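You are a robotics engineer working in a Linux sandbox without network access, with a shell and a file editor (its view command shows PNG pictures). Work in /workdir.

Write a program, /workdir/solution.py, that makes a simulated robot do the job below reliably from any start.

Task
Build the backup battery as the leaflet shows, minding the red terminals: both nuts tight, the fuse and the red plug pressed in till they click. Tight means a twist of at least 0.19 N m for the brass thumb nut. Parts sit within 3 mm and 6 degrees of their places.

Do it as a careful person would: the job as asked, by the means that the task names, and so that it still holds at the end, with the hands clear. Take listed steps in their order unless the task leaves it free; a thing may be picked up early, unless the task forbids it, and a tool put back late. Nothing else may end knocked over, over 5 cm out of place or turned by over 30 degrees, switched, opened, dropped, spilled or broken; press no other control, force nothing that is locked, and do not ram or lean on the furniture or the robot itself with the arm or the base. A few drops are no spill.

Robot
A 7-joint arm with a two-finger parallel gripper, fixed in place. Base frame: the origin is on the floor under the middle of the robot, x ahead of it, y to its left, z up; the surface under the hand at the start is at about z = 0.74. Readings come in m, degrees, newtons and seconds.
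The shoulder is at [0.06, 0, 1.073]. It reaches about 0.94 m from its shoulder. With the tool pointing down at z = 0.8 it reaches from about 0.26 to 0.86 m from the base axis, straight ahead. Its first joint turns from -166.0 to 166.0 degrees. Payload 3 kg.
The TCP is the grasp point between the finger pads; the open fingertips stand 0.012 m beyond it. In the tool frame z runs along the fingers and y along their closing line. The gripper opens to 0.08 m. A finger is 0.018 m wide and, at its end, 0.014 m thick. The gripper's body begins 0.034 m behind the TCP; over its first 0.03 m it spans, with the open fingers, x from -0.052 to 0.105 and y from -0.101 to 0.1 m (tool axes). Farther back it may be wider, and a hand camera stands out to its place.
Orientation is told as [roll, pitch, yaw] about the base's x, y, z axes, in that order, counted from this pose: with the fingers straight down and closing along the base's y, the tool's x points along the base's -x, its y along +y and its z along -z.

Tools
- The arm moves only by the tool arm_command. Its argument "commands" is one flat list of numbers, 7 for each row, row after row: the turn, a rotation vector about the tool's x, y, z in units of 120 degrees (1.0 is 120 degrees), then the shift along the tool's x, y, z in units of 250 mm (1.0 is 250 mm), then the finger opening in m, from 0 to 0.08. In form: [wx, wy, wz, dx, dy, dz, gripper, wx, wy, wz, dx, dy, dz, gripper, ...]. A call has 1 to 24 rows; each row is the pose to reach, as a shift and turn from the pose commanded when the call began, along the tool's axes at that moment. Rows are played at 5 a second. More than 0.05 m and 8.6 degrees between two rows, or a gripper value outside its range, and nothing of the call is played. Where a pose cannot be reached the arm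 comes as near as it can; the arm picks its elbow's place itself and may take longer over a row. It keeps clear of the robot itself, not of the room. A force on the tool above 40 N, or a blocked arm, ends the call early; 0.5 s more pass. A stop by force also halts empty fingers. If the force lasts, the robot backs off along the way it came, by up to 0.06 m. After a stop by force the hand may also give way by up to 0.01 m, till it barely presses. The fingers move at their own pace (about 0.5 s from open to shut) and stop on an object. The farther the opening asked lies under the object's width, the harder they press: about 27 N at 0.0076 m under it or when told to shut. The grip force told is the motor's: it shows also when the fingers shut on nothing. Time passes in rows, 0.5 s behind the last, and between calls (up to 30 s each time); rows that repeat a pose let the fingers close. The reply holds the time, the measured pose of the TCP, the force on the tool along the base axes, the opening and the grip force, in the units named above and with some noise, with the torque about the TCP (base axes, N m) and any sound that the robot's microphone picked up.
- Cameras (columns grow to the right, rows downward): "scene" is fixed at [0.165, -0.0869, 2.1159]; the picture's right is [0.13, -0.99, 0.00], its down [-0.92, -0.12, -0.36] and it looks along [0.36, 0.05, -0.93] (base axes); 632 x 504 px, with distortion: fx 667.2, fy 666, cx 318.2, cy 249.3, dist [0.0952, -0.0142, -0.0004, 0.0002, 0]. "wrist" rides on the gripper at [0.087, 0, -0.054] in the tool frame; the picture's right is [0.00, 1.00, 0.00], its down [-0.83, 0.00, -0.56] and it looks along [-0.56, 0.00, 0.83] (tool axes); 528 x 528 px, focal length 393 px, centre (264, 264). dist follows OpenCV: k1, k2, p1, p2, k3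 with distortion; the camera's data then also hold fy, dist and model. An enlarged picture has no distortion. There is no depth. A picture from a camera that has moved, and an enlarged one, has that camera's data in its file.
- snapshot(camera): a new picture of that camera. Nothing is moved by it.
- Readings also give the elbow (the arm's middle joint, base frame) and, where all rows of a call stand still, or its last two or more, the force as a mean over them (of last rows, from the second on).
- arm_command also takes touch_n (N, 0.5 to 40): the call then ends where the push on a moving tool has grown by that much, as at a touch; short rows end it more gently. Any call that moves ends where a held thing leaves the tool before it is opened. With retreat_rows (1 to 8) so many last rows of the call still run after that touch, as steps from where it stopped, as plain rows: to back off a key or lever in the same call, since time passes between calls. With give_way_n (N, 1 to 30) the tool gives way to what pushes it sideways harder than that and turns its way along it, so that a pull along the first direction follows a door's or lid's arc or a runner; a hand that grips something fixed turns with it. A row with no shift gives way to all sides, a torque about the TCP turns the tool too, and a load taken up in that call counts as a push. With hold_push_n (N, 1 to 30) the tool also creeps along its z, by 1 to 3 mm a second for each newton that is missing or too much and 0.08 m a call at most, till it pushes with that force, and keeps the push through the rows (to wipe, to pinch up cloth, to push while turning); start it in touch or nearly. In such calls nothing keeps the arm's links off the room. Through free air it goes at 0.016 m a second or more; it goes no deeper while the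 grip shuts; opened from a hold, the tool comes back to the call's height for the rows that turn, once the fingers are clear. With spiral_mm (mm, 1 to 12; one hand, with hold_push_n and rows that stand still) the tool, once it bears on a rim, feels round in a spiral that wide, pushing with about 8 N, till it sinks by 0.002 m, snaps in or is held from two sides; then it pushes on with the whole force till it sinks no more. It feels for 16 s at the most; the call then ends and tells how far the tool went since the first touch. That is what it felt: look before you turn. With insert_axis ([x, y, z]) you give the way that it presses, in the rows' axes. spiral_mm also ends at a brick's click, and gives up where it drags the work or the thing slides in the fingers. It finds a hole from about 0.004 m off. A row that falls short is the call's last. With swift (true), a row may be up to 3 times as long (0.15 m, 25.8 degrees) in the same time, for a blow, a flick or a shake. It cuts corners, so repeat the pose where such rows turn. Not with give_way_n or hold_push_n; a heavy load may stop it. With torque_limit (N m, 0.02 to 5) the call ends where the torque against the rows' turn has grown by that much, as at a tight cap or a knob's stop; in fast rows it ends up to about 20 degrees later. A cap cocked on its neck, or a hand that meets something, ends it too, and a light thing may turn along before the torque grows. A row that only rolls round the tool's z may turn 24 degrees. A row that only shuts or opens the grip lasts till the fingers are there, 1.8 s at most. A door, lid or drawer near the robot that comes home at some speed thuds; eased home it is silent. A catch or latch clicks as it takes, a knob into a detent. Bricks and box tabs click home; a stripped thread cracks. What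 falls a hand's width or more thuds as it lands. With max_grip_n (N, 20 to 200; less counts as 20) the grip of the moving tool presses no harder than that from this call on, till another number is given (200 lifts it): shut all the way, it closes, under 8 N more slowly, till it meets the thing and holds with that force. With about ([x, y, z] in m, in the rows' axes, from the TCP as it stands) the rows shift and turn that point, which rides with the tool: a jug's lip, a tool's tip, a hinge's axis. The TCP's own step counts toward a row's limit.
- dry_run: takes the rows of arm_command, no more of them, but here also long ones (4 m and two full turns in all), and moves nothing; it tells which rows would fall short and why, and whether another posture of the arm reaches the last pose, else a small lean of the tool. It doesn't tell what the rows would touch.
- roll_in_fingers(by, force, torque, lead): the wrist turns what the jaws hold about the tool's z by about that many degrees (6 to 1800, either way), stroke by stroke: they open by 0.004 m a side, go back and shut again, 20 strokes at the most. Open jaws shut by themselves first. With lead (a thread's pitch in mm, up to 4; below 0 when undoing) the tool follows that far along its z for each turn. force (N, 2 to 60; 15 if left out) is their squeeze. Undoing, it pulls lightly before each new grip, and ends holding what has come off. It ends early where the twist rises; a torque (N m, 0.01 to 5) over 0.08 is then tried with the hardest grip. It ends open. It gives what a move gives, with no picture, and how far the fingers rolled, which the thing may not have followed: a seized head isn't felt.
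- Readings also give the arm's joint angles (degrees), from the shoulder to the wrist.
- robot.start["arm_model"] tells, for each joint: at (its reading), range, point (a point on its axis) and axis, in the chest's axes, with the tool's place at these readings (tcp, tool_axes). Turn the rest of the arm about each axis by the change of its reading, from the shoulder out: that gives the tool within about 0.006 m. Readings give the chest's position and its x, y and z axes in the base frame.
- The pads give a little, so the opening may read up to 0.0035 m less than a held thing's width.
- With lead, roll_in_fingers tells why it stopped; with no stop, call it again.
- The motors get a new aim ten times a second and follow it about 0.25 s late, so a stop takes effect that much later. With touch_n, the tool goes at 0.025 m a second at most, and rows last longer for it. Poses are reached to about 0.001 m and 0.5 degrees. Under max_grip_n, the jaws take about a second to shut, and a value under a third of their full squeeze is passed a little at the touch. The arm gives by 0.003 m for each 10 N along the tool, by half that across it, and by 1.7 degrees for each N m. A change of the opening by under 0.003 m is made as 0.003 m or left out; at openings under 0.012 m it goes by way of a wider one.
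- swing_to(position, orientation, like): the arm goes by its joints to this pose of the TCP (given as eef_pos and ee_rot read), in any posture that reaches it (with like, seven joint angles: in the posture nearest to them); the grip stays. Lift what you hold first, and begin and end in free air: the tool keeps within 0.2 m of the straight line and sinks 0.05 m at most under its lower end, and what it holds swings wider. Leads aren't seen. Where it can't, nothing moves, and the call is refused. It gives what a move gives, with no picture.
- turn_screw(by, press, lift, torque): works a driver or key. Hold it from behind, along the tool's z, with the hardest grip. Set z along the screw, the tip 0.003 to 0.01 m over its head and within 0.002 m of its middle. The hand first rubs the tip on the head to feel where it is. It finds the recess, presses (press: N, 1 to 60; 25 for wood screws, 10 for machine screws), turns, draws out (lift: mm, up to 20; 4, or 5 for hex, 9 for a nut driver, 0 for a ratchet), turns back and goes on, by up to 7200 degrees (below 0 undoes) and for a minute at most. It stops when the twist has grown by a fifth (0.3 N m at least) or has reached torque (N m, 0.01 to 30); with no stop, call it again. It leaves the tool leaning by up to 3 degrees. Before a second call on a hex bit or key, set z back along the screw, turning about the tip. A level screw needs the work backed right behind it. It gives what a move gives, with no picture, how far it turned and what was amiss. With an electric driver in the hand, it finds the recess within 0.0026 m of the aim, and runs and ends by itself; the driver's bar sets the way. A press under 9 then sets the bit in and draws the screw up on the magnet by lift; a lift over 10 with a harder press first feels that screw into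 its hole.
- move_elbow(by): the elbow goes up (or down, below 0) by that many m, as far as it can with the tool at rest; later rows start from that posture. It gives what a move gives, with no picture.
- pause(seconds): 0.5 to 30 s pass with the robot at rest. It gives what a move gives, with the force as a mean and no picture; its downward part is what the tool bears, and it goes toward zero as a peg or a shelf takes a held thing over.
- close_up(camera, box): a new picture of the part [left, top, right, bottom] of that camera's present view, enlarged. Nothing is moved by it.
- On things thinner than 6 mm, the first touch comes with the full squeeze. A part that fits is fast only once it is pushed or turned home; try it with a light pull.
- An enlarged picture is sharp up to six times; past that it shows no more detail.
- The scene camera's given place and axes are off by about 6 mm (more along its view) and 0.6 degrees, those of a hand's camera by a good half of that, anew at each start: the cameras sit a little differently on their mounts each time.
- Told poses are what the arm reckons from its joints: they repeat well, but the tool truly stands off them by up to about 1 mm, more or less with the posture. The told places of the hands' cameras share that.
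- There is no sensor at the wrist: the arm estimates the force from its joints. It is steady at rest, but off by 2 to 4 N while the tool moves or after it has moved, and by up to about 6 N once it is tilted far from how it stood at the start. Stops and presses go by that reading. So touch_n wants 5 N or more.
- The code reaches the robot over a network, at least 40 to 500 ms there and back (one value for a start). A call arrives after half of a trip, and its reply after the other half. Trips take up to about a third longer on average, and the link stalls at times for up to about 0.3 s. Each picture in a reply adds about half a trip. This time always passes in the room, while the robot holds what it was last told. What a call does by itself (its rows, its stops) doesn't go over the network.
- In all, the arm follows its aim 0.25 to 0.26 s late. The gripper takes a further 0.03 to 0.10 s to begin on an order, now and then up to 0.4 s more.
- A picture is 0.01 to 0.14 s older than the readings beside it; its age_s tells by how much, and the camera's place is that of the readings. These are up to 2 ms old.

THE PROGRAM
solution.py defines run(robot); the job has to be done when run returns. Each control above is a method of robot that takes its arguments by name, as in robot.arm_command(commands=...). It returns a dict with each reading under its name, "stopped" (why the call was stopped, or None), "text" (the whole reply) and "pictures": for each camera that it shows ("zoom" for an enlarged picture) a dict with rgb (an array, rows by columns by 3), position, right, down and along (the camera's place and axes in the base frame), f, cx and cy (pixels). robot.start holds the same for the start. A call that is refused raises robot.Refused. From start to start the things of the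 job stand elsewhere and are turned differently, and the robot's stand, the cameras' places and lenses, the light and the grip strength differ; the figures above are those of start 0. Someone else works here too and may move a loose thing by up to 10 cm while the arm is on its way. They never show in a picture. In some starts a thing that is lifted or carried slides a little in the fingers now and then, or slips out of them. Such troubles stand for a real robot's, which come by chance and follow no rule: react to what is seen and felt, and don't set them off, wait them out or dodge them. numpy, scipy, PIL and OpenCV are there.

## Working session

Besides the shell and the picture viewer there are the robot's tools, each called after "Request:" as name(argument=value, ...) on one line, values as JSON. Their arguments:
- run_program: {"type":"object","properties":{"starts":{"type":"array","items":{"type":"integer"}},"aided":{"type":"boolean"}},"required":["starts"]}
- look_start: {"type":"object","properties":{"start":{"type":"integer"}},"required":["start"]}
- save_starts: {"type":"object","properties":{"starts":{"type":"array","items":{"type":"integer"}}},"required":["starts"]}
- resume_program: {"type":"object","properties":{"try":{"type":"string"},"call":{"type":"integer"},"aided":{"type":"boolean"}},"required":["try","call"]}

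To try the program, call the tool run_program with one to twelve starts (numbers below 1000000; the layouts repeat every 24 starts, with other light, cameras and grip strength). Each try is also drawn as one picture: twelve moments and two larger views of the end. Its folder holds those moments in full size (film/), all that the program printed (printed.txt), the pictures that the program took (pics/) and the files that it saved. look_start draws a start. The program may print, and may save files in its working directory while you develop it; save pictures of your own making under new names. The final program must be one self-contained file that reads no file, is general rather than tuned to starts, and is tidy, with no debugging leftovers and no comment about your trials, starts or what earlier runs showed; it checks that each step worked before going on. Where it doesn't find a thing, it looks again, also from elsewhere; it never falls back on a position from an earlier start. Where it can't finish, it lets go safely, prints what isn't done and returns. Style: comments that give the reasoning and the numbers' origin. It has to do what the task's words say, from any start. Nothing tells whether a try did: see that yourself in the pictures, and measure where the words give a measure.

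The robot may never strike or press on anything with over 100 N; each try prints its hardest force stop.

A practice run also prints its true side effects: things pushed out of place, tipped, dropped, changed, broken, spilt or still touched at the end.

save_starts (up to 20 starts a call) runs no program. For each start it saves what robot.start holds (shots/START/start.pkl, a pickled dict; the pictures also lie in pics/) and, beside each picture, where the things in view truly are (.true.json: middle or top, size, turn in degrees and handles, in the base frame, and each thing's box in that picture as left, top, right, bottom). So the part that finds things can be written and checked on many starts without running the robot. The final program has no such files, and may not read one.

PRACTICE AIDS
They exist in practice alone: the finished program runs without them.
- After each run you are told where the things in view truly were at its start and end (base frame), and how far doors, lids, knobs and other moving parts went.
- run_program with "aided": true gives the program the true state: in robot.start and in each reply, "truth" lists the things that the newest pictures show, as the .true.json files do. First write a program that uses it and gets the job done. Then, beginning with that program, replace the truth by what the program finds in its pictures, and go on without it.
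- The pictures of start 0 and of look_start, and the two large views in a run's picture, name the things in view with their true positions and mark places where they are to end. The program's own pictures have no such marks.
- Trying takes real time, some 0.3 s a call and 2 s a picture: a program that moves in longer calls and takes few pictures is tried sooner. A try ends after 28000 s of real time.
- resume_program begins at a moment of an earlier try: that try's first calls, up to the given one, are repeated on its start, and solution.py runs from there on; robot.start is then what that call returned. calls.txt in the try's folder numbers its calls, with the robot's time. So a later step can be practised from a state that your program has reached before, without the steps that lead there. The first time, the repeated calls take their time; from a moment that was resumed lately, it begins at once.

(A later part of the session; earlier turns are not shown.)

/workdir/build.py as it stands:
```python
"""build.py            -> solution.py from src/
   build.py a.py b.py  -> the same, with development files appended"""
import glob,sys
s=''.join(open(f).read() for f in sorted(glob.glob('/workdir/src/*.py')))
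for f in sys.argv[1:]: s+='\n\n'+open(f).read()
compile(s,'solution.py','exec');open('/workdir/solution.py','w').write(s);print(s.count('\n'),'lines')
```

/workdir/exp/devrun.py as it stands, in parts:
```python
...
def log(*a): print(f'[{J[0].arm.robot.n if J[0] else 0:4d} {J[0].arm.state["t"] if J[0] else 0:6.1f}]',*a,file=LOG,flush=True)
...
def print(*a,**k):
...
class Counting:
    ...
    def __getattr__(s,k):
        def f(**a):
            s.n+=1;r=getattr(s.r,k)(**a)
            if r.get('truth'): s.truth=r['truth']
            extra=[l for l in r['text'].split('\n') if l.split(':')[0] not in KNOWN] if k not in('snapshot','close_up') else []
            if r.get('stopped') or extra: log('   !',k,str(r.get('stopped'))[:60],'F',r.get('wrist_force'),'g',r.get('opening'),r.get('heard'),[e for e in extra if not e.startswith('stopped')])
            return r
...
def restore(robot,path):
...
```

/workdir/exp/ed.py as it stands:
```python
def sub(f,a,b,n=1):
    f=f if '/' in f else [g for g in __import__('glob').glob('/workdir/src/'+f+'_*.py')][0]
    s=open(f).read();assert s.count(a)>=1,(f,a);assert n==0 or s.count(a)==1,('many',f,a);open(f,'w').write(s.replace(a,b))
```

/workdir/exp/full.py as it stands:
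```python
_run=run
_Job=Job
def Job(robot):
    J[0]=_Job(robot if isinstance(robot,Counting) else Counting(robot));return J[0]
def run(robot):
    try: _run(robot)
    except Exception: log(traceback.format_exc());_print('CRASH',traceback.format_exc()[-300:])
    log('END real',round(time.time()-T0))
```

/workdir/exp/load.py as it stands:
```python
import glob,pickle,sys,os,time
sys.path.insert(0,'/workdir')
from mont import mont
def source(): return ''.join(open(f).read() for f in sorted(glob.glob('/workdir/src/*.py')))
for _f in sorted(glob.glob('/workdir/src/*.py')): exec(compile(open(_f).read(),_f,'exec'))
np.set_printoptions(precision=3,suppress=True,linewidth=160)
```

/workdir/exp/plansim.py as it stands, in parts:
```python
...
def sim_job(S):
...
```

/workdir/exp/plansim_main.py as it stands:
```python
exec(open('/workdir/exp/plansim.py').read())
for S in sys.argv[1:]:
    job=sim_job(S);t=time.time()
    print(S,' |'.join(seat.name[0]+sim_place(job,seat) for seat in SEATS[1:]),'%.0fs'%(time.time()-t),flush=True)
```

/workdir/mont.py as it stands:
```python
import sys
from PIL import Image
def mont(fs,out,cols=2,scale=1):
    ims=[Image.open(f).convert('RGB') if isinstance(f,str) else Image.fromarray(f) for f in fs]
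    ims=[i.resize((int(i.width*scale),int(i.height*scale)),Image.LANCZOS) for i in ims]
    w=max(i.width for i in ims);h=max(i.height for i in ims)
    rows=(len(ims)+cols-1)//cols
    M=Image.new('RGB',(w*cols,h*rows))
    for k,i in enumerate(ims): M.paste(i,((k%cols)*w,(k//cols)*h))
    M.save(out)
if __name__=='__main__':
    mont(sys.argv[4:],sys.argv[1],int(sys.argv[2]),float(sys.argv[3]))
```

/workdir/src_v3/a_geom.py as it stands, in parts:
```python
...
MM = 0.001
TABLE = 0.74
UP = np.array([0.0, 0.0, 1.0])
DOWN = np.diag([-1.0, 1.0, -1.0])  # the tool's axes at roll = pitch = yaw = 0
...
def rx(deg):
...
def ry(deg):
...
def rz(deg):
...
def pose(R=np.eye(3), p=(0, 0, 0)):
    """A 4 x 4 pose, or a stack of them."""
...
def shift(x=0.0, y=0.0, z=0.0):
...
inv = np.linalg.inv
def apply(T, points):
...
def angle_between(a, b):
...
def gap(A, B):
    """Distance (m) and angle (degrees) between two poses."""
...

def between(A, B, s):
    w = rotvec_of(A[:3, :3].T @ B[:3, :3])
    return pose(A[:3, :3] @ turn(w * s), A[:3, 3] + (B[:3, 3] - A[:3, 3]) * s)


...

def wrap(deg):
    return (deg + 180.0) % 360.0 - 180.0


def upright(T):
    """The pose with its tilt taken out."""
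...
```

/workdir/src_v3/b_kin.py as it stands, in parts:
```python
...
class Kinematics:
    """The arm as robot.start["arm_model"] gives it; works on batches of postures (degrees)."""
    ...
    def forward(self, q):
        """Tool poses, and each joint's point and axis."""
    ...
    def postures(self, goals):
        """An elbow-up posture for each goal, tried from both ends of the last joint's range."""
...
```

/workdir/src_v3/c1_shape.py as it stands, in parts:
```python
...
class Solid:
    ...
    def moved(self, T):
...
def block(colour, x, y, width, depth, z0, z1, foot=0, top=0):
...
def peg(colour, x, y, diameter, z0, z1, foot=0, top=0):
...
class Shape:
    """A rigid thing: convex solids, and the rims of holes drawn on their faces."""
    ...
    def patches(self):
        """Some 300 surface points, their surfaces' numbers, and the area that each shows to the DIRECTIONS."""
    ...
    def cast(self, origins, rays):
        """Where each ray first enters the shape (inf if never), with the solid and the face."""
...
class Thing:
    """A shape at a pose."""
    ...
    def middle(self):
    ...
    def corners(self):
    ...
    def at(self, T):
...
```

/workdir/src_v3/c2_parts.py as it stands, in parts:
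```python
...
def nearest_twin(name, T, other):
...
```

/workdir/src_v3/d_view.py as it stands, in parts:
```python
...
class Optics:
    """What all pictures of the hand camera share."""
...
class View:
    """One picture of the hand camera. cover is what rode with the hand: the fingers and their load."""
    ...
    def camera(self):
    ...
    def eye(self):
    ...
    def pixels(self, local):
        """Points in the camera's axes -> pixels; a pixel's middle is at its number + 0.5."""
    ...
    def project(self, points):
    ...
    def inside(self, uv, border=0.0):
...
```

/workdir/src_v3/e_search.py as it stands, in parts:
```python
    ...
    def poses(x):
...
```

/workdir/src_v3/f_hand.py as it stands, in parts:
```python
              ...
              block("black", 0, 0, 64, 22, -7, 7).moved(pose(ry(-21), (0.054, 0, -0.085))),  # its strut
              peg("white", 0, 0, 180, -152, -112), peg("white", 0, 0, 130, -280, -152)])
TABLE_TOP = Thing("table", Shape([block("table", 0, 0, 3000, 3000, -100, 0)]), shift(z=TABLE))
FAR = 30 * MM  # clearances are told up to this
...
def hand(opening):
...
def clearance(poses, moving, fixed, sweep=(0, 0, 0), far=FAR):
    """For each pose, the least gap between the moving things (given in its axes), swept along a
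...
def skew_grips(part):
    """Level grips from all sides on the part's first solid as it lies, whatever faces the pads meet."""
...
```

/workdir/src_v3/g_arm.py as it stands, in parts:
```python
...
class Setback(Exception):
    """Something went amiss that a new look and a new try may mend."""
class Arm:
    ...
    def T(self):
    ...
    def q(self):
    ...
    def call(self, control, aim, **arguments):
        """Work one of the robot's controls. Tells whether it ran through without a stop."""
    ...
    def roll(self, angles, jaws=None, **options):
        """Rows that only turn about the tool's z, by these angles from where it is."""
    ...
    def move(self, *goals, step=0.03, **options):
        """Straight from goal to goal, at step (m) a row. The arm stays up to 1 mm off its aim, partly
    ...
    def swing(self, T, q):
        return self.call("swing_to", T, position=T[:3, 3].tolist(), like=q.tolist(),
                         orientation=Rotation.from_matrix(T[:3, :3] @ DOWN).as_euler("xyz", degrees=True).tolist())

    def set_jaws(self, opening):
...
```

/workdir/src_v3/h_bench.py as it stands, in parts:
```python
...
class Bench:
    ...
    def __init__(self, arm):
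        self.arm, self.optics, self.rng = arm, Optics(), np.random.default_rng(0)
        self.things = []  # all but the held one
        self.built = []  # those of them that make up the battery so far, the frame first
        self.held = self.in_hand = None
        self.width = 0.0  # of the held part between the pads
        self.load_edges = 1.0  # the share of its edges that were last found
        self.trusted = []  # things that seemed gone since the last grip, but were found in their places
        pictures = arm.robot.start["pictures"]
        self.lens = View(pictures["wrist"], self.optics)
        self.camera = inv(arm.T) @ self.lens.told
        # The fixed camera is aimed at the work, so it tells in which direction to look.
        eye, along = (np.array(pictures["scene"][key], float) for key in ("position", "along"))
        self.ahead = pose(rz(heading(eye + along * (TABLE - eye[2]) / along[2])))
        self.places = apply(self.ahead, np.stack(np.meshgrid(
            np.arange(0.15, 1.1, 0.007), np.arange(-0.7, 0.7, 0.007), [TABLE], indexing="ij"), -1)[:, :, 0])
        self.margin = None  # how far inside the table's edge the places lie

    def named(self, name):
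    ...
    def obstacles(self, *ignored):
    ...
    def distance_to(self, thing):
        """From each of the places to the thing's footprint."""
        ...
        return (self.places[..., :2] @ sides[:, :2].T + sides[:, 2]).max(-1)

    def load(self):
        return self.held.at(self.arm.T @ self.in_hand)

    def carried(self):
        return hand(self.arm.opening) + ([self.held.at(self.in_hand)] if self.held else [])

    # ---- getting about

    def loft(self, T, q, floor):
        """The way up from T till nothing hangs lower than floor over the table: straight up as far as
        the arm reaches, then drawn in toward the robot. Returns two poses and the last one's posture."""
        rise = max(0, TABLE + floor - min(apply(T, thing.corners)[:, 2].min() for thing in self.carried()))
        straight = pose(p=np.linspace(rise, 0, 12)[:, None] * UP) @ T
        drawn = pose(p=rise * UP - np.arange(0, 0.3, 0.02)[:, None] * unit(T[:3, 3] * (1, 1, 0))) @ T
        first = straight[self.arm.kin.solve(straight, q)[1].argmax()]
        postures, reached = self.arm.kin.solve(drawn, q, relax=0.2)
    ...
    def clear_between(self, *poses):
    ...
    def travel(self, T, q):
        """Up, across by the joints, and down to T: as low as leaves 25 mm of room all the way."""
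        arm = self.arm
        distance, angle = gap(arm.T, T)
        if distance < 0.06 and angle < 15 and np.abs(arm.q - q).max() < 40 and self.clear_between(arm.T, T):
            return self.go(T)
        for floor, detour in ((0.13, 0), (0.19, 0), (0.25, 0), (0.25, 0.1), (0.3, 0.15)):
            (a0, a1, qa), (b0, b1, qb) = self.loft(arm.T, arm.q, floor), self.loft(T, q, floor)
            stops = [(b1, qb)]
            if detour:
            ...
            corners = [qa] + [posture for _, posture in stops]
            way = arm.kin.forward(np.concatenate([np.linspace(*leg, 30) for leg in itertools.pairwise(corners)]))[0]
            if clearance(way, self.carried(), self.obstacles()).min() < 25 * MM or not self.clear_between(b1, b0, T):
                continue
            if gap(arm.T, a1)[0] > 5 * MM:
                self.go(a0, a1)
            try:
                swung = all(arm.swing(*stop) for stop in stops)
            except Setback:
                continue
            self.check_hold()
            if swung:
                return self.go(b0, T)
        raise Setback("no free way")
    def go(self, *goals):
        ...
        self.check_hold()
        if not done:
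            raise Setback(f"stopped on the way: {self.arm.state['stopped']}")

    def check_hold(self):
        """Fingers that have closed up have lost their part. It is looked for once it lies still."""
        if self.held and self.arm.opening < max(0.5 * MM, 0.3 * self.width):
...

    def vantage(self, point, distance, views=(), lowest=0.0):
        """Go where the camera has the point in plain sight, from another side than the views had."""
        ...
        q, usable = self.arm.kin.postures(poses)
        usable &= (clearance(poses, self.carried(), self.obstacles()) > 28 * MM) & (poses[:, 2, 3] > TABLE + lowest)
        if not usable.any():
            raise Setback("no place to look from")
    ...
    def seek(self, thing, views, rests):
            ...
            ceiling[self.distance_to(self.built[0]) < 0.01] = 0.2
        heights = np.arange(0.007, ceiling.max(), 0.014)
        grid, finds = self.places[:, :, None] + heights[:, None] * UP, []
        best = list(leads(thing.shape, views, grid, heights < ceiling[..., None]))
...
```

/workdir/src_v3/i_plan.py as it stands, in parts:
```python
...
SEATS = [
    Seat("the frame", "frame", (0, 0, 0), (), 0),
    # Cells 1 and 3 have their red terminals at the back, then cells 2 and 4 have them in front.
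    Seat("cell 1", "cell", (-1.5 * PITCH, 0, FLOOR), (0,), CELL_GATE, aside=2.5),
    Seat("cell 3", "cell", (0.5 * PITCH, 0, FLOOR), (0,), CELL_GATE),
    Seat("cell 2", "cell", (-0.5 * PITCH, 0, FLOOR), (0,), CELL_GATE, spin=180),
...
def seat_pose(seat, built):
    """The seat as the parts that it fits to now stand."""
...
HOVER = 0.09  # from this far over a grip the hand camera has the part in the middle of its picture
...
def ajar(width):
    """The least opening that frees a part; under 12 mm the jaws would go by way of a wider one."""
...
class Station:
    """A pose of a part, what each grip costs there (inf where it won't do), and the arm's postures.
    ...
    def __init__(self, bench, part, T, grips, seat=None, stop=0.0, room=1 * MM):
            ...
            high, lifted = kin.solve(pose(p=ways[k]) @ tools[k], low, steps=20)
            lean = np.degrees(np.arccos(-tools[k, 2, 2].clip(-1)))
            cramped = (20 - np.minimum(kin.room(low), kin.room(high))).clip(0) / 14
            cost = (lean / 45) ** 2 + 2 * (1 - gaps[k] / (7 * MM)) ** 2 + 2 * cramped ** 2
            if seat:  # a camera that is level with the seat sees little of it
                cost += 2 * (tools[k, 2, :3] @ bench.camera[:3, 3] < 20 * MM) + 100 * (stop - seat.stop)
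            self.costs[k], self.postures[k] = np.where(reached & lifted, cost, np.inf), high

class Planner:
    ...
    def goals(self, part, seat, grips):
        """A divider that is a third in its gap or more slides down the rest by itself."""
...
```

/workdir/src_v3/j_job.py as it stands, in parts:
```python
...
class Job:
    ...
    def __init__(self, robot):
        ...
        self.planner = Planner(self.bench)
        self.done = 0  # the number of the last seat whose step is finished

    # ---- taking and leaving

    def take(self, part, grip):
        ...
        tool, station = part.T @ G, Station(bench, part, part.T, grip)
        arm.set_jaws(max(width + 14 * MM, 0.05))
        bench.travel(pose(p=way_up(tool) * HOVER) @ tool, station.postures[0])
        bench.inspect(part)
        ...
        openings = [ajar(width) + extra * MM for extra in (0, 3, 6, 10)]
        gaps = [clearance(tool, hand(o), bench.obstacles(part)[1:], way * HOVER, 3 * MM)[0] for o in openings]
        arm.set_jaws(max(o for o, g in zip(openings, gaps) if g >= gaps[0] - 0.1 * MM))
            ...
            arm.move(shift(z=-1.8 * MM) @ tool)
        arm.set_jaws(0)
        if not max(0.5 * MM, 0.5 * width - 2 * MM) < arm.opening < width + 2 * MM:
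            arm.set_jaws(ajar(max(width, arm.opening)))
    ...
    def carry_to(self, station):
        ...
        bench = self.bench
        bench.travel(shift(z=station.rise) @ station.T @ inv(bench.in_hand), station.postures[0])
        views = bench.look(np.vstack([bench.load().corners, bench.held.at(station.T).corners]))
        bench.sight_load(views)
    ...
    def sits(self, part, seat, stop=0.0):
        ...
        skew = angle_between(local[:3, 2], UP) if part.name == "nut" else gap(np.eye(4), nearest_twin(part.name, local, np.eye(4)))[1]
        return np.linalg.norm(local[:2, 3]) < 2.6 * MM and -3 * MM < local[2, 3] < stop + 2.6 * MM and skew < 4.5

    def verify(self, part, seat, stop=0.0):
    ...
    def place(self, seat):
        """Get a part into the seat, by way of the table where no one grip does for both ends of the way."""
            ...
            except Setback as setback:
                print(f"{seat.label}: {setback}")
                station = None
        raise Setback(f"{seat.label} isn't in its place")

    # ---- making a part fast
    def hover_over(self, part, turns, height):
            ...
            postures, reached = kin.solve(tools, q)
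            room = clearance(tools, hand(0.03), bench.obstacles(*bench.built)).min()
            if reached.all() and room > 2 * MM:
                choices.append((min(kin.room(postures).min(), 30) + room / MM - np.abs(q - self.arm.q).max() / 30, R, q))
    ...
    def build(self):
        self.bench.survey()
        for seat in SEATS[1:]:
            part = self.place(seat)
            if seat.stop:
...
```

```bash
cd /workdir && cat > tmp/e1.py <<'E'
exec(open('/workdir/exp/ed.py').read())
sub('j','''gaps = [clearance(tool, hand(o), bench.obstacles(part)[1:], way * HOVER, 3 * MM)[0] for o in openings]''','''gaps = [clearance(tool, hand(o), bench.things, way * HOVER, 3 * MM)[0] for o in openings]''')
sub('j','''        arm.set_jaws(0)
        if not max(0.5''','''        arm.roll([0] * 2, [min(arm.asked, ajar(width - 2 * MM))] * 2)  # with little run-up the pads meet it gently
        arm.set_jaws(0)
        if not max(0.5''')
sub('j','''        arm.set_jaws(max(width + 14 * MM, 0.05))
''','''        self.goal = tool
        arm.set_jaws(max(width + 14 * MM, 0.05))
''')
sub('j','''        bench.travel(shift(z=station.rise) @ station.T @ inv(bench.in_hand), station.postures[0])
''','''        self.goal = station.T @ inv(bench.in_hand)
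        bench.travel(shift(z=station.rise) @ self.goal, station.postures[0])
''')
sub('j','''        self.done = 0  # the number of the last seat whose step is finished
''','''        self.done = 0  # the number of the last seat whose step is finished
        self.goal = self.arm.T  # the tool pose at which a part is to be taken or left next
''')
sub('j','''                print(f"{seat.label}: {setback}")
                station = None
''','''                print(f"{seat.label}: {setback}")
                bench.mishaps.append(self.goal)
                station = None
''')
sub('h','''        pictures = arm.robot.start["pictures"]
''','''        self.mishaps = []  # the tool poses that were aimed at when something went amiss
        pictures = arm.robot.start["pictures"]
''')
sub('i','''            if seat:  # a camera that is level with the seat sees little of it
                cost += 2 * (tools[k, 2, :3] @ bench.camera[:3, 3] < 20 * MM) + 100 * (stop - seat.stop)
''','''            # One mishap may be chance; after more of them at much the same tool pose, others are preferred.
            cost += 2.5 * np.maximum(0, sum(alike(tools[k], mishap) for mishap in bench.mishaps) - 1)
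            if seat:  # the camera has to see the battery past the load, and sees little if it is level with it
                over = shift(z=seat.gate - stop + 0.01)
                share = bench.in_sight([bench.built[n] for n in seat.on], over @ tools[k], part.at(over @ T))
                cost += np.where(share > 0.04, 12 * (1 - share / 0.2).clip(0), np.inf)
                cost += 2 * (tools[k, 2, :3] @ bench.camera[:3, 3] < 20 * MM) + 100 * (stop - seat.stop)
''')
sub('a','''def between(A, B, s):''','''def alike(poses, T):
    """Which of the poses are within 3 cm and 30 degrees of T (a turn's trace is 1 + 2 cos)."""
    near = np.linalg.norm(poses[:, :3, 3] - T[:3, 3], axis=1) < 0.03
    return near & ((poses[:, :3, :3] * T[:3, :3]).sum((1, 2)) > 1 + 3 ** 0.5)


def between(A, B, s):''')
sub('a','''def wrap(deg):
    return (deg + 180.0) % 360.0 - 180.0


''','')
sub('h','''    def vantage(self,''','''    def in_sight(self, things, tools, load):
        """For each tool pose, the share of the things' surface that is in the picture and not behind the load."""
        cameras = tools @ self.camera
        points = np.vstack([apply(thing.T, thing.shape.patches[0][::6]) for thing in things])
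        rays = points - cameras[:, None, :3, 3]
        seen = self.lens.inside(self.lens.pixels(rays @ cameras[:, :3, :3]))
        i, j = np.nonzero(seen)
        seen[i, j] = load.shape.cast(apply(inv(load.T), cameras[i, :3, 3]), rays[i, j] @ load.T[:3, :3])[0] > 1
        return seen.mean(1)

    def vantage(self,''')
sub('h','''            try:
                swung = all(arm.swing(*stop) for stop in stops)
            except Setback:
                continue
            self.check_hold()
''','''            swung = all(arm.swing(*stop) for stop in stops)
            self.check_hold()
''')
sub('g','''        return self.call("swing_to", T, position=T[:3, 3].tolist(), like=q.tolist(),
                         orientation=Rotation.from_matrix(T[:3, :3] @ DOWN).as_euler("xyz", degrees=True).tolist())
''','''        """Go by the joints to posture q; where the robot declines, lead the tool the same way by rows."""
        angles = Rotation.from_matrix(T[:3, :3] @ DOWN).as_euler("xyz", degrees=True)
        try:
            return self.call("swing_to", T, position=T[:3, 3].tolist(), orientation=angles.tolist(), like=q.tolist())
        except Setback:
            return self.move(*self.kin.forward(np.linspace(self.q, q, 12))[0][1:-1], T) and gap(self.T, T)[0] < 0.01
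''')
sub('h','''        if not done:
            raise Setback(f"stopped on the way: {self.arm.state['stopped']}")
''','''        if not done:
            raise Setback(f"stopped on the way: {self.arm.state['stopped']}")
        if np.greater(gap(self.arm.T, goals[-1]), (0.01, 5)).any():
            raise Setback("the arm fell short")
''')
sub('h','''        heights = np.arange(0.007, ceiling.max(), 0.014)
''','''        if thing.name == "battery":  # nobody moves it by more than 10 cm
            ceiling[self.distance_to(self.built[0]) > 0.1] = 0
        heights = np.arange(0.007, ceiling.max(), 0.014)
''')
sub('j','''        return np.linalg.norm(local[:2, 3]) < 2.6 * MM and -3 * MM < local[2, 3] < stop + 2.6 * MM and skew < 4.5
''','''        x, y, z = apply(local, part.shape.centre) - apply(nearest_twin(part.name, np.eye(4), local), part.shape.centre)
        return np.hypot(x, y) < 2.8 * MM and -3 * MM < z < stop + 2.8 * MM and skew < 5
''')
sub('/workdir/exp/devrun.py','''            s.n+=1;r=getattr(s.r,k)(**a)
''','''            try: r=getattr(s.r,k)(**a)
            except s.Refused as e: log('   REFUSED',k,str(e)[:200],a if k=='swing_to' else '',J[0].arm.q,J[0].arm.T[:3,3]);raise
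            s.n+=1
''')
sub('/workdir/exp/devrun.py','str(r.get(\'stopped\'))[:60]','str(r.get(\'stopped\'))[:110]')
E
python3 tmp/e1.py; grep -n "wrap(" src/*.py; cat > exp/resume.py <<'E'
def _resume(robot):
    job=restore(robot,f'/workdir/runs/{RES[0]}/cp_{RES[1]}.pkl');job.done=RES[1];job.bench.survey=lambda:None
    return job
def Job(robot): return _resume(robot)
E
python3 - <<'E'
exec(open('/workdir/exp/ed.py').read())
sub('j','for seat in SEATS[1:]:\n            part = self.place(seat)','for seat in SEATS[self.done + 1:]:\n            part = self.place(seat)')
E
cat > res.sh <<'E'
#!/bin/sh
# res.sh RUN CP : build a program that goes on from that checkpoint; prints the call number
echo "RES=('$1',$2)" > /workdir/tmp/res.py
cd /workdir && python3 build.py exp/devrun.py exp/hooks.py exp/full.py tmp/res.py exp/resume.py $3 && python3 -c "
import pickle;print('call',pickle.load(open('runs/$1/cp_$2.pkl','rb'))['n'])"
E
chmod +x res.sh
(OMP_NUM_THREADS=1 python3 exp/plansim_main.py 25 26 27 28 29 30 > tmp/a.txt &  OMP_NUM_THREADS=1 python3 exp/plansim_main.py 31 32 33 34 35 > tmp/b.txt; wait); cat tmp/a.txt tmp/b.txt
```

```text
25 c 18>18 |c 6>6 |c 6>6 |c 12>12 18>18 |d 0>0 |d 18>18 |d 36>36(drop 25) |l 11>12 |l 12>12 |l 12>12 |l 4>0 |n 0>0 |n 0>0 |f 0>0H 42>48 |p 30>78S(drop 4) 0>0 32s
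26 c 18>18 |c 6>6 |c 6>6 |c 18>18 |d 0>0 |d 0>0 |d 0>0 |l 12>12 |l 12>12 |l 12>12 |l 16>12 |n 0>0 |n 12>12 |f 24>66 |p 36>72 15s
27 c 18>18 |c 6>6 |c 12>12 |c 18>18 |d 0>0 |d 0>0 |d 0>0 |l 12>12 |l 12>12 |l 12>12 12>12 |l 2>0 |n 0>0 |n 30>30 |f 18>18 24>66 |p 30>78 24s
28 c 18>18 |c 6>6 |c 18>18 |c 18>18 |d 0>0 |d 6>6 |d 18>18 |l 12>12 |l 12>12 |l 18>18 |l 4>24 |n 0>0 |n 15>15 0>0 |f 24>66 |p 30>78 31s
29 c 18>18 |c 6>6 |c 6>6 |c 0>0 18>18 |d 0>0 |d 0>0 |d 0>0 |l 12>12 |l 12>12 |l 12>12 |l 8>36 |n 0>0 |n 3>6 |f 18>72 |p 0>0 30>78 30s
30 c 18>18 |c 6>6 |c 6>6 |c 18>18 |d 0>0 |d 0>0 |d 0>0 |l 12>12 |l 12>12 |l 9>12 12>12 |l 16>12 |n 0>0 |n 6>6 |f 18>18H 42>48 |p 42>66 27s
31 c 18>18 |c 6>6 |c 6>6 |c 18>18 |d 0>0 |d 0>0 |d 0>0 |l 12>12 |l 12>12 |l 11>12 54>36 12>12 |l 10>18 |n 2>0 |n 12>12 |f !!no grip on a fuse will do [array([ 0.72, -0.09,  0.74])] |p 18>18 30>78 30s
32 c 18>18 |c 6>6 |c 6>6 |c 18>18 |d 0>0 |d 0>0 |d 0>0 |l 12>12 |l 12>12 |l 0>0 12>12 |l 32>36 16>12 |n 4>0 |n 23>30 |f 15>15H 42>48 |p !!no grip on a plug will do [array([0.62, 0.41, 0.75])] 35s
33 c 18>18 |c 6>6 |c 6>6 |c 18>18 |d 0>0 |d 6>6 |d 30>30 |l 12>12 |l 12>12 |l 12>12 |l 7>6 |n 0>0 |n 6>6 |f 24>66 |p 0>0 30>78 19s
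34 c 18>18 |c 6>6 |c 24>24 6>6 |c 12>12 18>18 |d 0>0 |d 0>0 |d 0>0 |l 12>12 |l 12>12 |l 24>24 12>12 |l 20>30 |n 0>0 |n 0>0 |f 24>66 |p 30>78 36s
35 c 18>18 |c 6>6 |c 6>6 |c 18>18 |d 0>0 |d 0>0 |d 0>0 |l 12>12 |l 12>12 |l 13>12 |l 36>38 16>12 |n 3>0 |n 12>12 |f 24>66 |p 30>78 17s
```

```bash
cd /workdir && cat > tmp/t3.py <<'E'
exec(open('/workdir/exp/plansim.py').read())
import matplotlib
E
python3 -c "import matplotlib" ; cat > exp/topview.py <<'E'
def topview(b,centre,half=.2,px=600):
    im=np.full((px,px,3),255,np.uint8);f=lambda p:np.stack([(centre[1]-p[:,1])/half*px/2+px/2,(centre[0]-p[:,0])/half*px/2+px/2],1).astype(np.int32)
    for t in sorted(b.things,key=lambda t:t.corners[:,2].max()):
        for s in t.shape.solids:
            cv2.polylines(im,[cv2.convexHull(f(apply(t.T,s.corners)))],True,(0,0,0),1)
        cv2.putText(im,t.name,tuple(int(x) for x in f(t.middle[None])[0]),0,.4,(255,0,0))
    return im
E
cat > tmp/t3.py <<'E'
exec(open('/workdir/exp/plansim.py').read());exec(open('/workdir/exp/topview.py').read())
ims=[]
for S,K in (('31',14),('32',15)):
    job=sim_job(S);b=job.bench
    for seat in SEATS[1:K]:
        p=[p for p in b.named(seat.name) if p not in b.built][0];p.T=seat_pose(seat,b.built);b.built.append(p)
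    seat=SEATS[K];part=b.named(seat.name)[0];ims.append(topview(b,part.middle))
    for g in (job.planner.grips[seat.name],skew_grips(part)):
        st=Station(b,part,part.T,g);print(S,part.middle,part.lift,angle_between(part.T[:3,2],UP),len(g.costs),np.isfinite(st.costs).sum())
    tools=part.T@g.poses
    for t in b.obstacles(part):
        c=np.array([clearance(T,hand(ajar(w)),[t],UP*HOVER)[0] for T,w in zip(tools,g.widths)])
        if (c<.001).any(): print('   ',t.name,(c<.001).sum())
    c=np.array([clearance(T,hand(ajar(w)),b.obstacles(part),UP*HOVER)[0] for T,w in zip(tools,g.widths)]);print(np.sort(c)[-5:]*1e3,b.arm.kin.postures(tools)[1].sum())
    gs=job.planner.goals(part,seat,job.planner.grips[seat.name]);print([np.isfinite(s.costs).sum() for s in gs])
mont(ims,'tmp/m.png')
E
python3 tmp/t3.py
```

```text
31 [ 0.723 -0.094  0.744] -8.74264767136701e-07 89.9999238410162 996 0
31 [ 0.723 -0.094  0.744] -8.74264767136701e-07 89.9999238410162 216 0
    leaflet 71
    frame 153
    cell 31
    cell 116
    cell 72
    cell 127
    divider 32
    divider 89
    divider 113
    lid 180
    link 112
    link 22
    link 71
    stand 14
    nut 6
    nut 137
[-2.884 -1.589 -1.541 -0.853 -0.334] 201
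[np.int64(293), np.int64(293)]
32 [0.615 0.408 0.749] -6.017533872304526e-07 107.82614519702435 816 46
32 [0.615 0.408 0.749] -6.017533872304526e-07 107.82614519702435 216 92
    frame 23
    cell 20
    cell 15
    cell 18
    cell 7
    divider 18
    divider 13
    divider 6
    lid 38
    fuse 13
    link 3
    link 20
    link 11
    stand 7
    rail 7
    nut 6
    nut 4
[1.358 1.358 1.358 1.358 1.358] 200
[np.int64(150), np.int64(150)]Traceback (most recent call last):
  File "<string>", line 1, in <module>
    import matplotlib
ModuleNotFoundError: No module named 'matplotlib'
```

View /workdir/tmp/m.png

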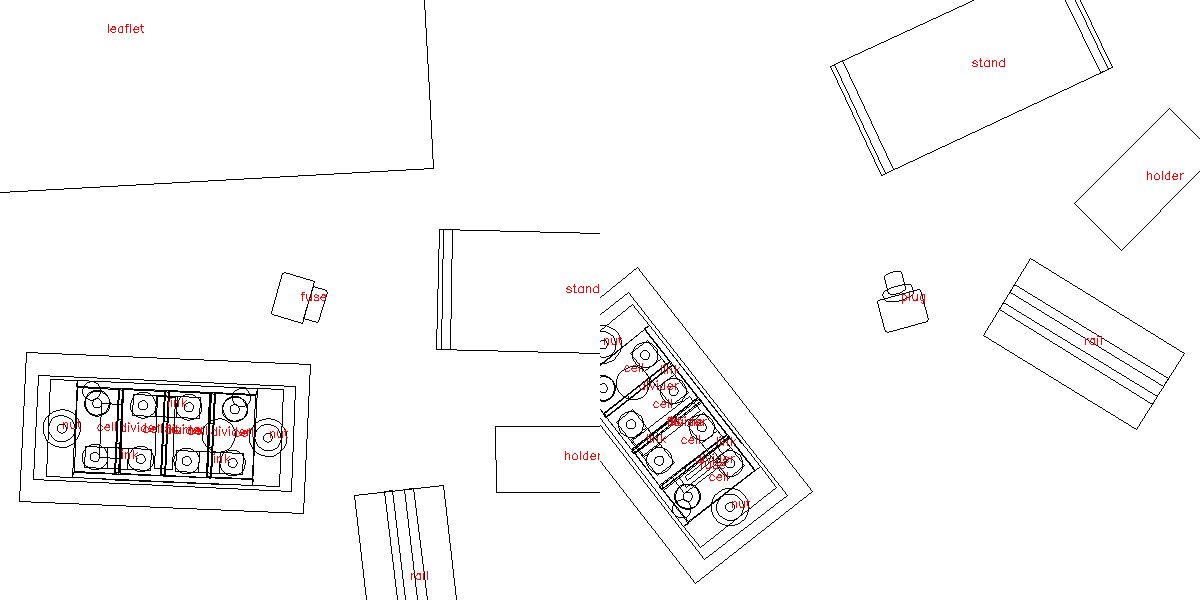

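```bash
cd /workdir && cat > tmp/x.py <<'E'
def run(robot):
    arm=Arm(robot);out=[]
    eye=np.array(robot.start['pictures']['scene']['position'])
    T0=arm.T
    for R in (DOWN, rz(90)@DOWN, ry(-80)@DOWN, ry(-80)@rz(90)@DOWN, ry(-80)@rz(-90)@DOWN, rx(80)@DOWN, rx(-80)@DOWN, rx(80)@rz(90)@DOWN):
        T=pose(R,(0.55,-0.12,1.2));q,ok=arm.kin.postures(T)
        if not ok[0]: print('no');continue
        arm.swing(T,q[0])
        p=robot.snapshot(camera='scene')['pictures']['scene']
        C=pose(np.array([p['right'],p['down'],p['along']]).T,p['position']);l=apply(inv(C),apply(arm.T,(0,0,-.16)));uv=l[:2]/l[2]*p['f']+(p['cx'],p['cy'])
        c=np.clip(uv-170,0,(632-340,504-340))
        z=robot.close_up(camera='scene',box=[*c.tolist(),*(c+340).tolist()])['pictures']['zoom']
        out.append((z,arm.T,arm.q))
    import pickle;pickle.dump((robot.start,out),open('/workdir/tmp/armpics.pkl','wb'))
E
python3 build.py tmp/x.py
```

```text
2038 lines
```

Request:
run_program(starts=[0])

```text
start 0: the program ran to its end; ended at 19 s after 15 calls; force stops 0; side effects: none; picture: runs/029_start0/film.png
truly, at the start (base frame, m): battery frame middle [0.643, -0.114, 0.821], turned -88.0 degrees; blue battery cell middle [0.621, 0.326, 0.79], turned -75.0 degrees; blue battery cell middle [0.581, 0.108, 0.79], turned 83.0 degrees; blue battery cell middle [0.762, 0.168, 0.79], turned -168.0 degrees; blue battery cell middle [0.578, 0.268, 0.79], turned 90.0 degrees; green cell divider middle [0.669, 0.164, 0.796], turned -85.0 degrees; orange cell link middle [0.48, -0.413, 0.753], turned -170.0 degrees; green cell divider middle [0.673, 0.121, 0.796], turned -85.0 degrees; orange cell link middle [0.74, -0.192, 0.753], turned -6.0 degrees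; green cell divider middle [0.676, 0.084, 0.796], turned -85.0 degrees; orange cell link middle [0.756, -0.143, 0.753], turned -152.0 degrees; black battery lid middle [0.878, -0.243, 0.764], turned -4.0 degrees; brass thumb nut middle [0.59, 0.016, 0.748], turned -86.0 degrees; brass thumb nut middle [0.556, -0.122, 0.748], turned -64.0 degrees; yellow fuse middle [0.641, 0.019, 0.744], turned -65.0 degrees; red isolator plug middle [0.461, -0.355, 0.749], turned 105.0 degrees
truly, at the end (base frame, m): battery frame middle [0.643, -0.114, 0.821], turned -88.0 degrees; blue battery cell middle [0.621, 0.326, 0.79], turned -75.0 degrees; blue battery cell middle [0.581, 0.108, 0.79], turned 83.0 degrees; blue battery cell middle [0.762, 0.168, 0.79], turned -168.0 degrees; blue battery cell middle [0.578, 0.268, 0.79], turned 90.0 degrees; green cell divider middle [0.669, 0.164, 0.796], turned -85.0 degrees; orange cell link middle [0.48, -0.413, 0.753], turned -170.0 degrees; green cell divider middle [0.673, 0.121, 0.796], turned -85.0 degrees; green cell divider middle [0.676, 0.084, 0.796], turned -85.0 degrees; orange cell link middle [0.756, -0.143, 0.753], turned -152.0 degrees; black battery lid middle [0.878, -0.243, 0.764], turned -4.0 degrees; brass thumb nut middle [0.59, 0.016, 0.748], turned -86.0 degrees; brass thumb nut middle [0.556, -0.122, 0.748], turned -64.0 degrees; yellow fuse middle [0.641, 0.019, 0.744], turned -65.0 degrees
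no
no
no
```

```bash
cd /workdir && cat > tmp/t4.py <<'E'
exec(open('/workdir/exp/load.py').read())
start,out=pickle.load(open('tmp/armpics.pkl','rb'));kin=Kinematics(start);ims=[]
T,P,A=kin.forward(out[0][2]);print(apply(inv(T[0]),P[0])*1e3);print(A[0]@T[0,:3,:3])
for z,T,q in out:
    v=View(z,Optics());im=z['rgb'].copy()
    for th in hand(.08):
        for s in th.shape.solids: cv2.polylines(im,[cv2.convexHull(v.project(apply(T@th.T,s.corners)).astype(np.int32))],True,(0,200,0),1)
    _,P,A=kin.forward(q)
    for j in (4,5,6): 
        u=v.project(np.array([P[0,j],P[0,j]+.1*A[0,j]])).astype(int);cv2.arrowedLine(im,tuple(u[0].tolist()),tuple(u[1].tolist()),[(255,0,0),(0,0,255),(255,0,255)][j-4],1)
    u=v.project(apply(T,[(0,0,-.13),(0,.12,-.13)])).astype(int);cv2.arrowedLine(im,tuple(u[0].tolist()),tuple(u[1].tolist()),(255,160,0),2)
    ims.append(im)
mont(ims,'tmp/m.png',cols=3,scale=.85)
E
python3 tmp/t4.py
```

```text
[[ 490.417  119.414  125.811]
 [ 490.417  119.414  125.811]
 [ 545.973  132.279 -185.021]
 [ 467.198  113.195 -199.884]
 [  85.474   20.718 -206.928]
 [  85.474   20.718 -206.928]
 [  -0.03    -0.01  -100.   ]]
[[-0.002 -0.    -1.   ]
 [-0.225  0.974  0.   ]
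 [ 0.176  0.041 -0.984]
 [-0.236  0.972 -0.002]
 [-0.954 -0.231  0.193]
 [-0.235  0.972  0.   ]
 [ 0.    -0.     1.   ]]
```

View /workdir/tmp/m.png

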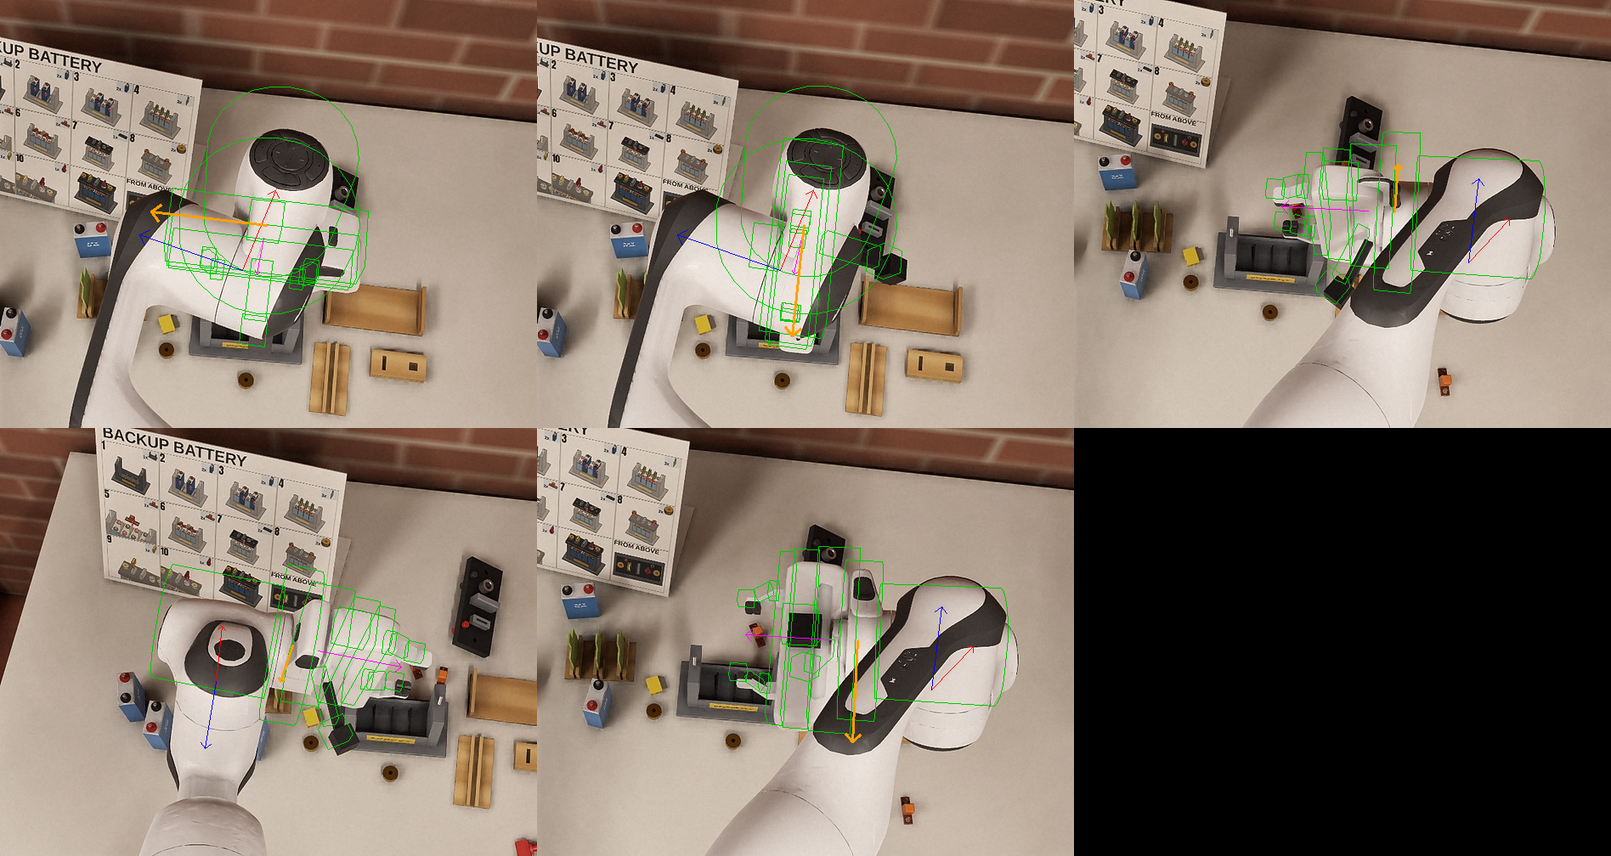

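```bash
cd /workdir && cat > tmp/e1.py <<'E'
exec(open('/workdir/exp/ed.py').read())
sub('f','''              peg("white", 0, 0, 180, -152, -112), peg("white", 0, 0, 130, -280, -152)])
''','''              block("white", 0, -45, 64, 92, -158, -112), peg("white", 0, 0, 98, -292, -112)])  # the last joint
# The wrist and the forearm, from the middle of the sixth joint: y is its axis, z the next or the last one's.
WRIST = Thing("wrist", Shape([block("white", -44, 3, 88, 102, -70, 52),
                              peg("white", 0, 0, 106, -132, 50).moved(pose(rx(90)))]), np.eye(4))
FOREARM = Thing("forearm", Shape([block("white", 0, 85, 100, 90, -200, 0), peg("white", 0, 0, 120, -400, -130)]), np.eye(4))
''')
sub('h','''    # ---- getting about
''','''    def arm_room(self, postures):
        """For each posture, the least gap that the wrist and the forearm leave."""
        _, points, axes = self.arm.kin.forward(postures)
        y, gaps = axes[:, 5], []
        for link, z in ((WRIST, axes[:, 6]), (FOREARM, axes[:, 4])):
            gaps.append(clearance(pose(np.stack([np.cross(y, z), y, z], -1), points[:, 5]), [link], self.obstacles()))
        return np.minimum(*gaps)

    # ---- getting about
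''')
sub('h','''            way = arm.kin.forward(np.concatenate([np.linspace(*leg, 30) for leg in itertools.pairwise(corners)]))[0]
            if clearance(way, self.carried(), self.obstacles()).min() < 25 * MM or not self.clear_between(b1, b0, T):
                continue
''','''            way = np.concatenate([np.linspace(*leg, 30) for leg in itertools.pairwise(corners)])
            room = min(clearance(arm.kin.forward(way)[0], self.carried(), self.obstacles()).min(), self.arm_room(way).min())
            if room < 25 * MM or not self.clear_between(b1, b0, T):
                continue
''')
sub('h','''        usable &= (clearance(poses, self.carried(), self.obstacles()) > 28 * MM) & (poses[:, 2, 3] > TABLE + lowest)
''','''        usable &= np.minimum(clearance(poses, self.carried(), self.obstacles()), self.arm_room(q)) > 28 * MM
        usable &= poses[:, 2, 3] > TABLE + lowest
''')
sub('i','''            lean = np.degrees(np.arccos(-tools[k, 2, 2].clip(-1)))
''','''            # The robot picks its elbow's place itself, so the links are given 10 mm more room than the hand.
            gaps[k] = np.minimum(gaps[k], np.minimum(bench.arm_room(low), bench.arm_room(high)) - 10 * MM)
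            lean = np.degrees(np.arccos(-tools[k, 2, 2].clip(-1)))
''')
sub('i','''np.where(reached & lifted, cost, np.inf), high''','''np.where(reached & lifted & (gaps[k] > room), cost, np.inf), high''')
sub('j','''            room = clearance(tools, hand(0.03), bench.obstacles(*bench.built)).min()
''','''            room = min(clearance(tools, hand(0.03), bench.obstacles(*bench.built)).min(), bench.arm_room(postures).min())
''')
E
python3 tmp/e1.py; cat > tmp/t4.py <<'E'
exec(open('/workdir/exp/load.py').read())
start,out=pickle.load(open('tmp/armpics.pkl','rb'));kin=Kinematics(start);ims=[]
for z,T,q in [out[0],out[3],out[4]]:
    v=View(z,Optics());im=z['rgb'].copy()
    _,P,A=kin.forward(q);y=A[0,5]
    for th in [t.at(T@t.T) for t in hand(.08)]+[l.at(pose(np.stack([np.cross(y,z),y,z],-1),P[0,5])) for l,z in ((WRIST,A[0,6]),(FOREARM,A[0,4]))]:
        for s in th.shape.solids: cv2.polylines(im,[cv2.convexHull(v.project(apply(th.T,s.corners)).astype(np.int32))],True,(0,200,0) if th.name in('palm','finger') else (255,0,0),1)
    ims.append(im)
mont(ims,'tmp/m.png',cols=3,scale=.7)
E
python3 tmp/t4.py; (OMP_NUM_THREADS=1 python3 exp/plansim_main.py 25 26 27 28 29 30 > tmp/a.txt &  OMP_NUM_THREADS=1 python3 exp/plansim_main.py 31 32 33 34 35 > tmp/b.txt; wait); cat tmp/a.txt tmp/b.txt
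```

```text
25 c 18>18 |c 6>6 |c 6>6 |c 12>12 18>18 |d 0>0 |d 18>18 |d 36>36(drop 25) |l 11>12 |l 12>12 |l 12>12 |l 4>0 |n 0>0 |n 0>0 |f 0>0H 42>48 |p 30>78S(drop 4) 0>0 32s
26 c 18>18 |c 6>6 |c 6>6 |c 18>18 |d 0>0 |d 0>0 |d 0>0 |l 12>12 |l 12>12 |l 12>12 |l 10>18 |n 0>0 |n 0>0 |f 24>66 |p 36>72 14s
27 c 18>18 |c 6>6 |c 12>12 |c 18>18 |d 0>0 |d 0>0 |d 0>0 |l 12>12 |l 6>6 |l 12>12 12>12 |l 2>0 |n 0>0 |n !!no grip on a nut will do [array([0.73, 0.54, 0.75])] |f 12>12 24>66 |p 30>78 24s
28 c 18>18 |c 6>6 |c 18>18 |c 18>18 |d 0>0 |d 6>6 |d 18>18 |l 12>12 |l 12>12 |l 18>18 |l 10>18 |n 0>0 |n 15>15 0>0 |f 24>66 |p 30>78 29s
29 c 18>18 |c 6>6 |c 6>6 |c 0>0 18>18 |d 0>0 |d 0>0 |d 0>0 |l 12>12 |l 12>12 |l 12>12 |l 8>36 |n 0>0 |n 3>6 |f 18>72 |p 0>0 30>78 29s
30 c 18>18 |c 6>6 |c 6>6 |c 18>18 |d 0>0 |d 0>0 |d 0>0 |l 12>12 |l 12>12 |l 9>12 12>12 |l 16>12 |n 0>0 |n 0>0 |f 18>18H 42>48 |p 0>0 48>60 29s
31 c 18>18 |c 6>6 |c 6>6 |c 18>18 |d 0>0 |d 0>0 |d 0>0 |l 12>12 |l 12>12 |l 11>12 54>36 12>12 |l 10>18 |n 0>0 |n 2>0 |f 30>30H 24>66 |p 18>18 30>78 33s
32 c 18>18 |c 6>6 |c 6>6 |c 18>18 |d 0>0 |d 0>0 |d 0>0 |l 12>12 |l 12>12 |l 6>6 |l 32>36 16>12 |n 4>0 |n 23>30 |f 15>15H 42>48 |p !!no grip on a plug will do [array([0.62, 0.41, 0.75])] 30s
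33 c 18>18 |c 6>6 |c 6>6 |c 18>18 |d 0>0 |d 6>6 |d 30>30 |l 12>12 |l 12>12 |l 12>12 |l 7>6 |n 0>0 |n 6>6 |f 0>0H 42>48 |p 0>0 30>78 21s
34 c 18>18 |c 6>6 |c 24>24 6>6 |c 12>12 18>18 |d 0>0 |d 0>0 |d 0>0 |l 12>12 |l 12>12 |l !!no grip on a link will do [array([0.67, 0.59, 0.75])] |l 20>30 |n 0>0 |n 0>0 |f 24>66 |p 30>78 30s
35 c 18>18 |c 6>6 |c 6>6 |c 18>18 |d 0>0 |d 0>0 |d 0>0 |l 12>12 |l 12>12 |l 13>12 |l 30>32 16>12 |n 0>0 |n 3>0 |f 24>66 |p 30>78 16s
```

View /workdir/tmp/m.png

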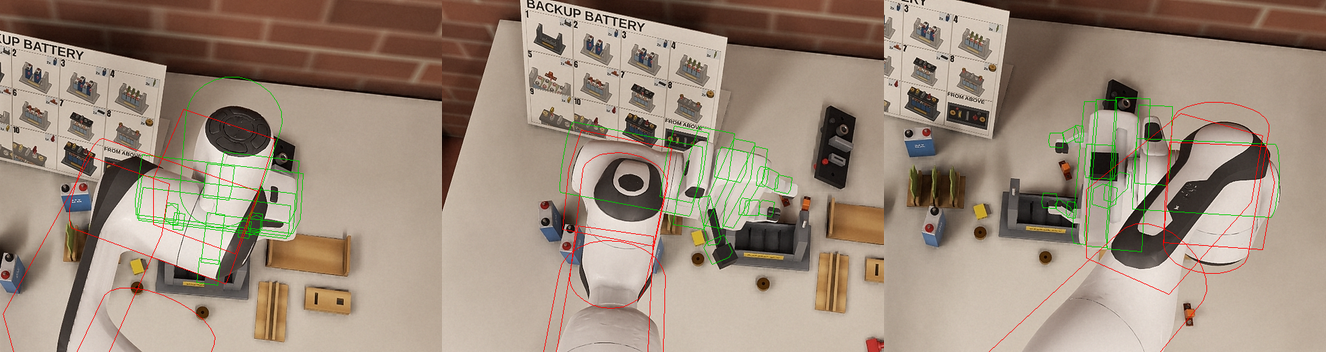

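```bash
cd /workdir && cat > tmp/t3.py <<'E'
exec(open('/workdir/exp/plansim.py').read());exec(open('/workdir/exp/topview.py').read())
ims=[]
for S,K,at in (('27',13,(.73,.54)),('34',10,(.67,.59))):
  for KK in (K,1):
    job=sim_job(S);b=job.bench;kin=b.arm.kin
    seat=SEATS[K];part=min(b.named(seat.name),key=lambda p:np.linalg.norm(p.middle[:2]-at))
    for s in SEATS[1:KK]:
        p=[p for p in b.named(s.name) if p not in b.built and p is not part][0];p.T=seat_pose(s,b.built);b.built.append(p)
    g=job.planner.grips[seat.name]+skew_grips(part);tools=part.T@g.poses
    k=np.nonzero(tools[:,2,2]<-.15)[0];tools=tools[k]
    c=np.array([clearance(T,hand(ajar(w)),b.obstacles(part),UP*HOVER)[0] for T,w in zip(tools,g.widths[k])])
    q,ok=kin.postures(tools);ok&=c>.001;r=b.arm_room(q)
    print(S,KK,part.middle,b.built[0].middle,ok.sum())
    for i in np.argsort(-np.where(ok,r,-1))[:4]: print('  ',k[i]>=len(job.planner.grips[seat.name].costs),'room %.1f lean %.0f'%(r[i]*1e3,angle_between(tools[i,:3,2],-UP)),q[i].round(),kin.forward(q[i])[1][0,[3,5],2])
    if KK==K:
        i=np.argmax(np.where(ok,r,-1));_,P,A=kin.forward(q[i]);y=A[0,5]
        b.things+=[t.at(tools[i]@t.T) for t in hand(.03)]+[l.at(pose(np.stack([np.cross(y,z),y,z],-1),P[0,5])) for l,z in ((WRIST,A[0,6]),(FOREARM,A[0,4]))]
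        ims.append(topview(b,(part.middle+b.built[0].middle)/2,.3))
mont(ims,'tmp/m.png')
E
python3 tmp/t3.py
```

```text
27 13 [0.735 0.543 0.748] [0.548 0.4   0.822] 18
   False room -19.9 lean 24 [40. 86. -2. 30. -8. 41. 24.] [1.011 0.915]
   False room -19.9 lean 24 [  40.   87.   -2.   30.   -8.   41. -156.] [1.01  0.915]
   True room -31.9 lean 30 [  30.   81.   16.   45.  -13.   26. -191.] [1.044 0.892]
   True room -32.4 lean 30 [ 37.  80.   2.  45.   9.  26. -20.] [1.048 0.894]
27 1 [0.735 0.543 0.748] [0.548 0.4   0.822] 0
   False room -5.1 lean 78 [ 67.  93. -62.  44.  77. -22.   7.] [1.018 0.902]
   False room -12.5 lean 78 [ 66.  93. -60.  43.  78. -23.   4.] [1.015 0.896]
   False room -19.8 lean 78 [ 66.  93. -58.  42.  78. -23.   1.] [1.013 0.89 ]
   False room -15.0 lean 78 [ 66.  93. -59.  43.  78. -23.   3.] [1.014 0.894]
34 10 [0.669 0.595 0.753] [0.551 0.48  0.821] 24
   False room -2.3 lean 30 [ 48.  77. -13.  46.  48.  41. 111.] [1.066 0.929]
   False room -4.7 lean 24 [ 41.  80.   3.  39.  19.  45. -54.] [1.047 0.934]
   False room -5.4 lean 24 [ 41.  82.   3.  36.  19.  46. -54.] [1.038 0.931]
   False room -5.4 lean 24 [ 41.  81.   3.  38.  19.  45. -54.] [1.044 0.932]
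34 1 [0.669 0.595 0.753] [0.551 0.48  0.821] 53
   False room -2.3 lean 30 [ 48.  77. -13.  46.  48.  41. 111.] [1.066 0.929]
   False room -4.7 lean 24 [ 41.  80.   3.  39.  19.  45. -54.] [1.047 0.934]
   False room -5.4 lean 24 [ 41.  82.   3.  36.  19.  46. -54.] [1.038 0.931]
   False room -5.4 lean 24 [ 41.  81.   3.  38.  19.  45. -54.] [1.044 0.932]
```

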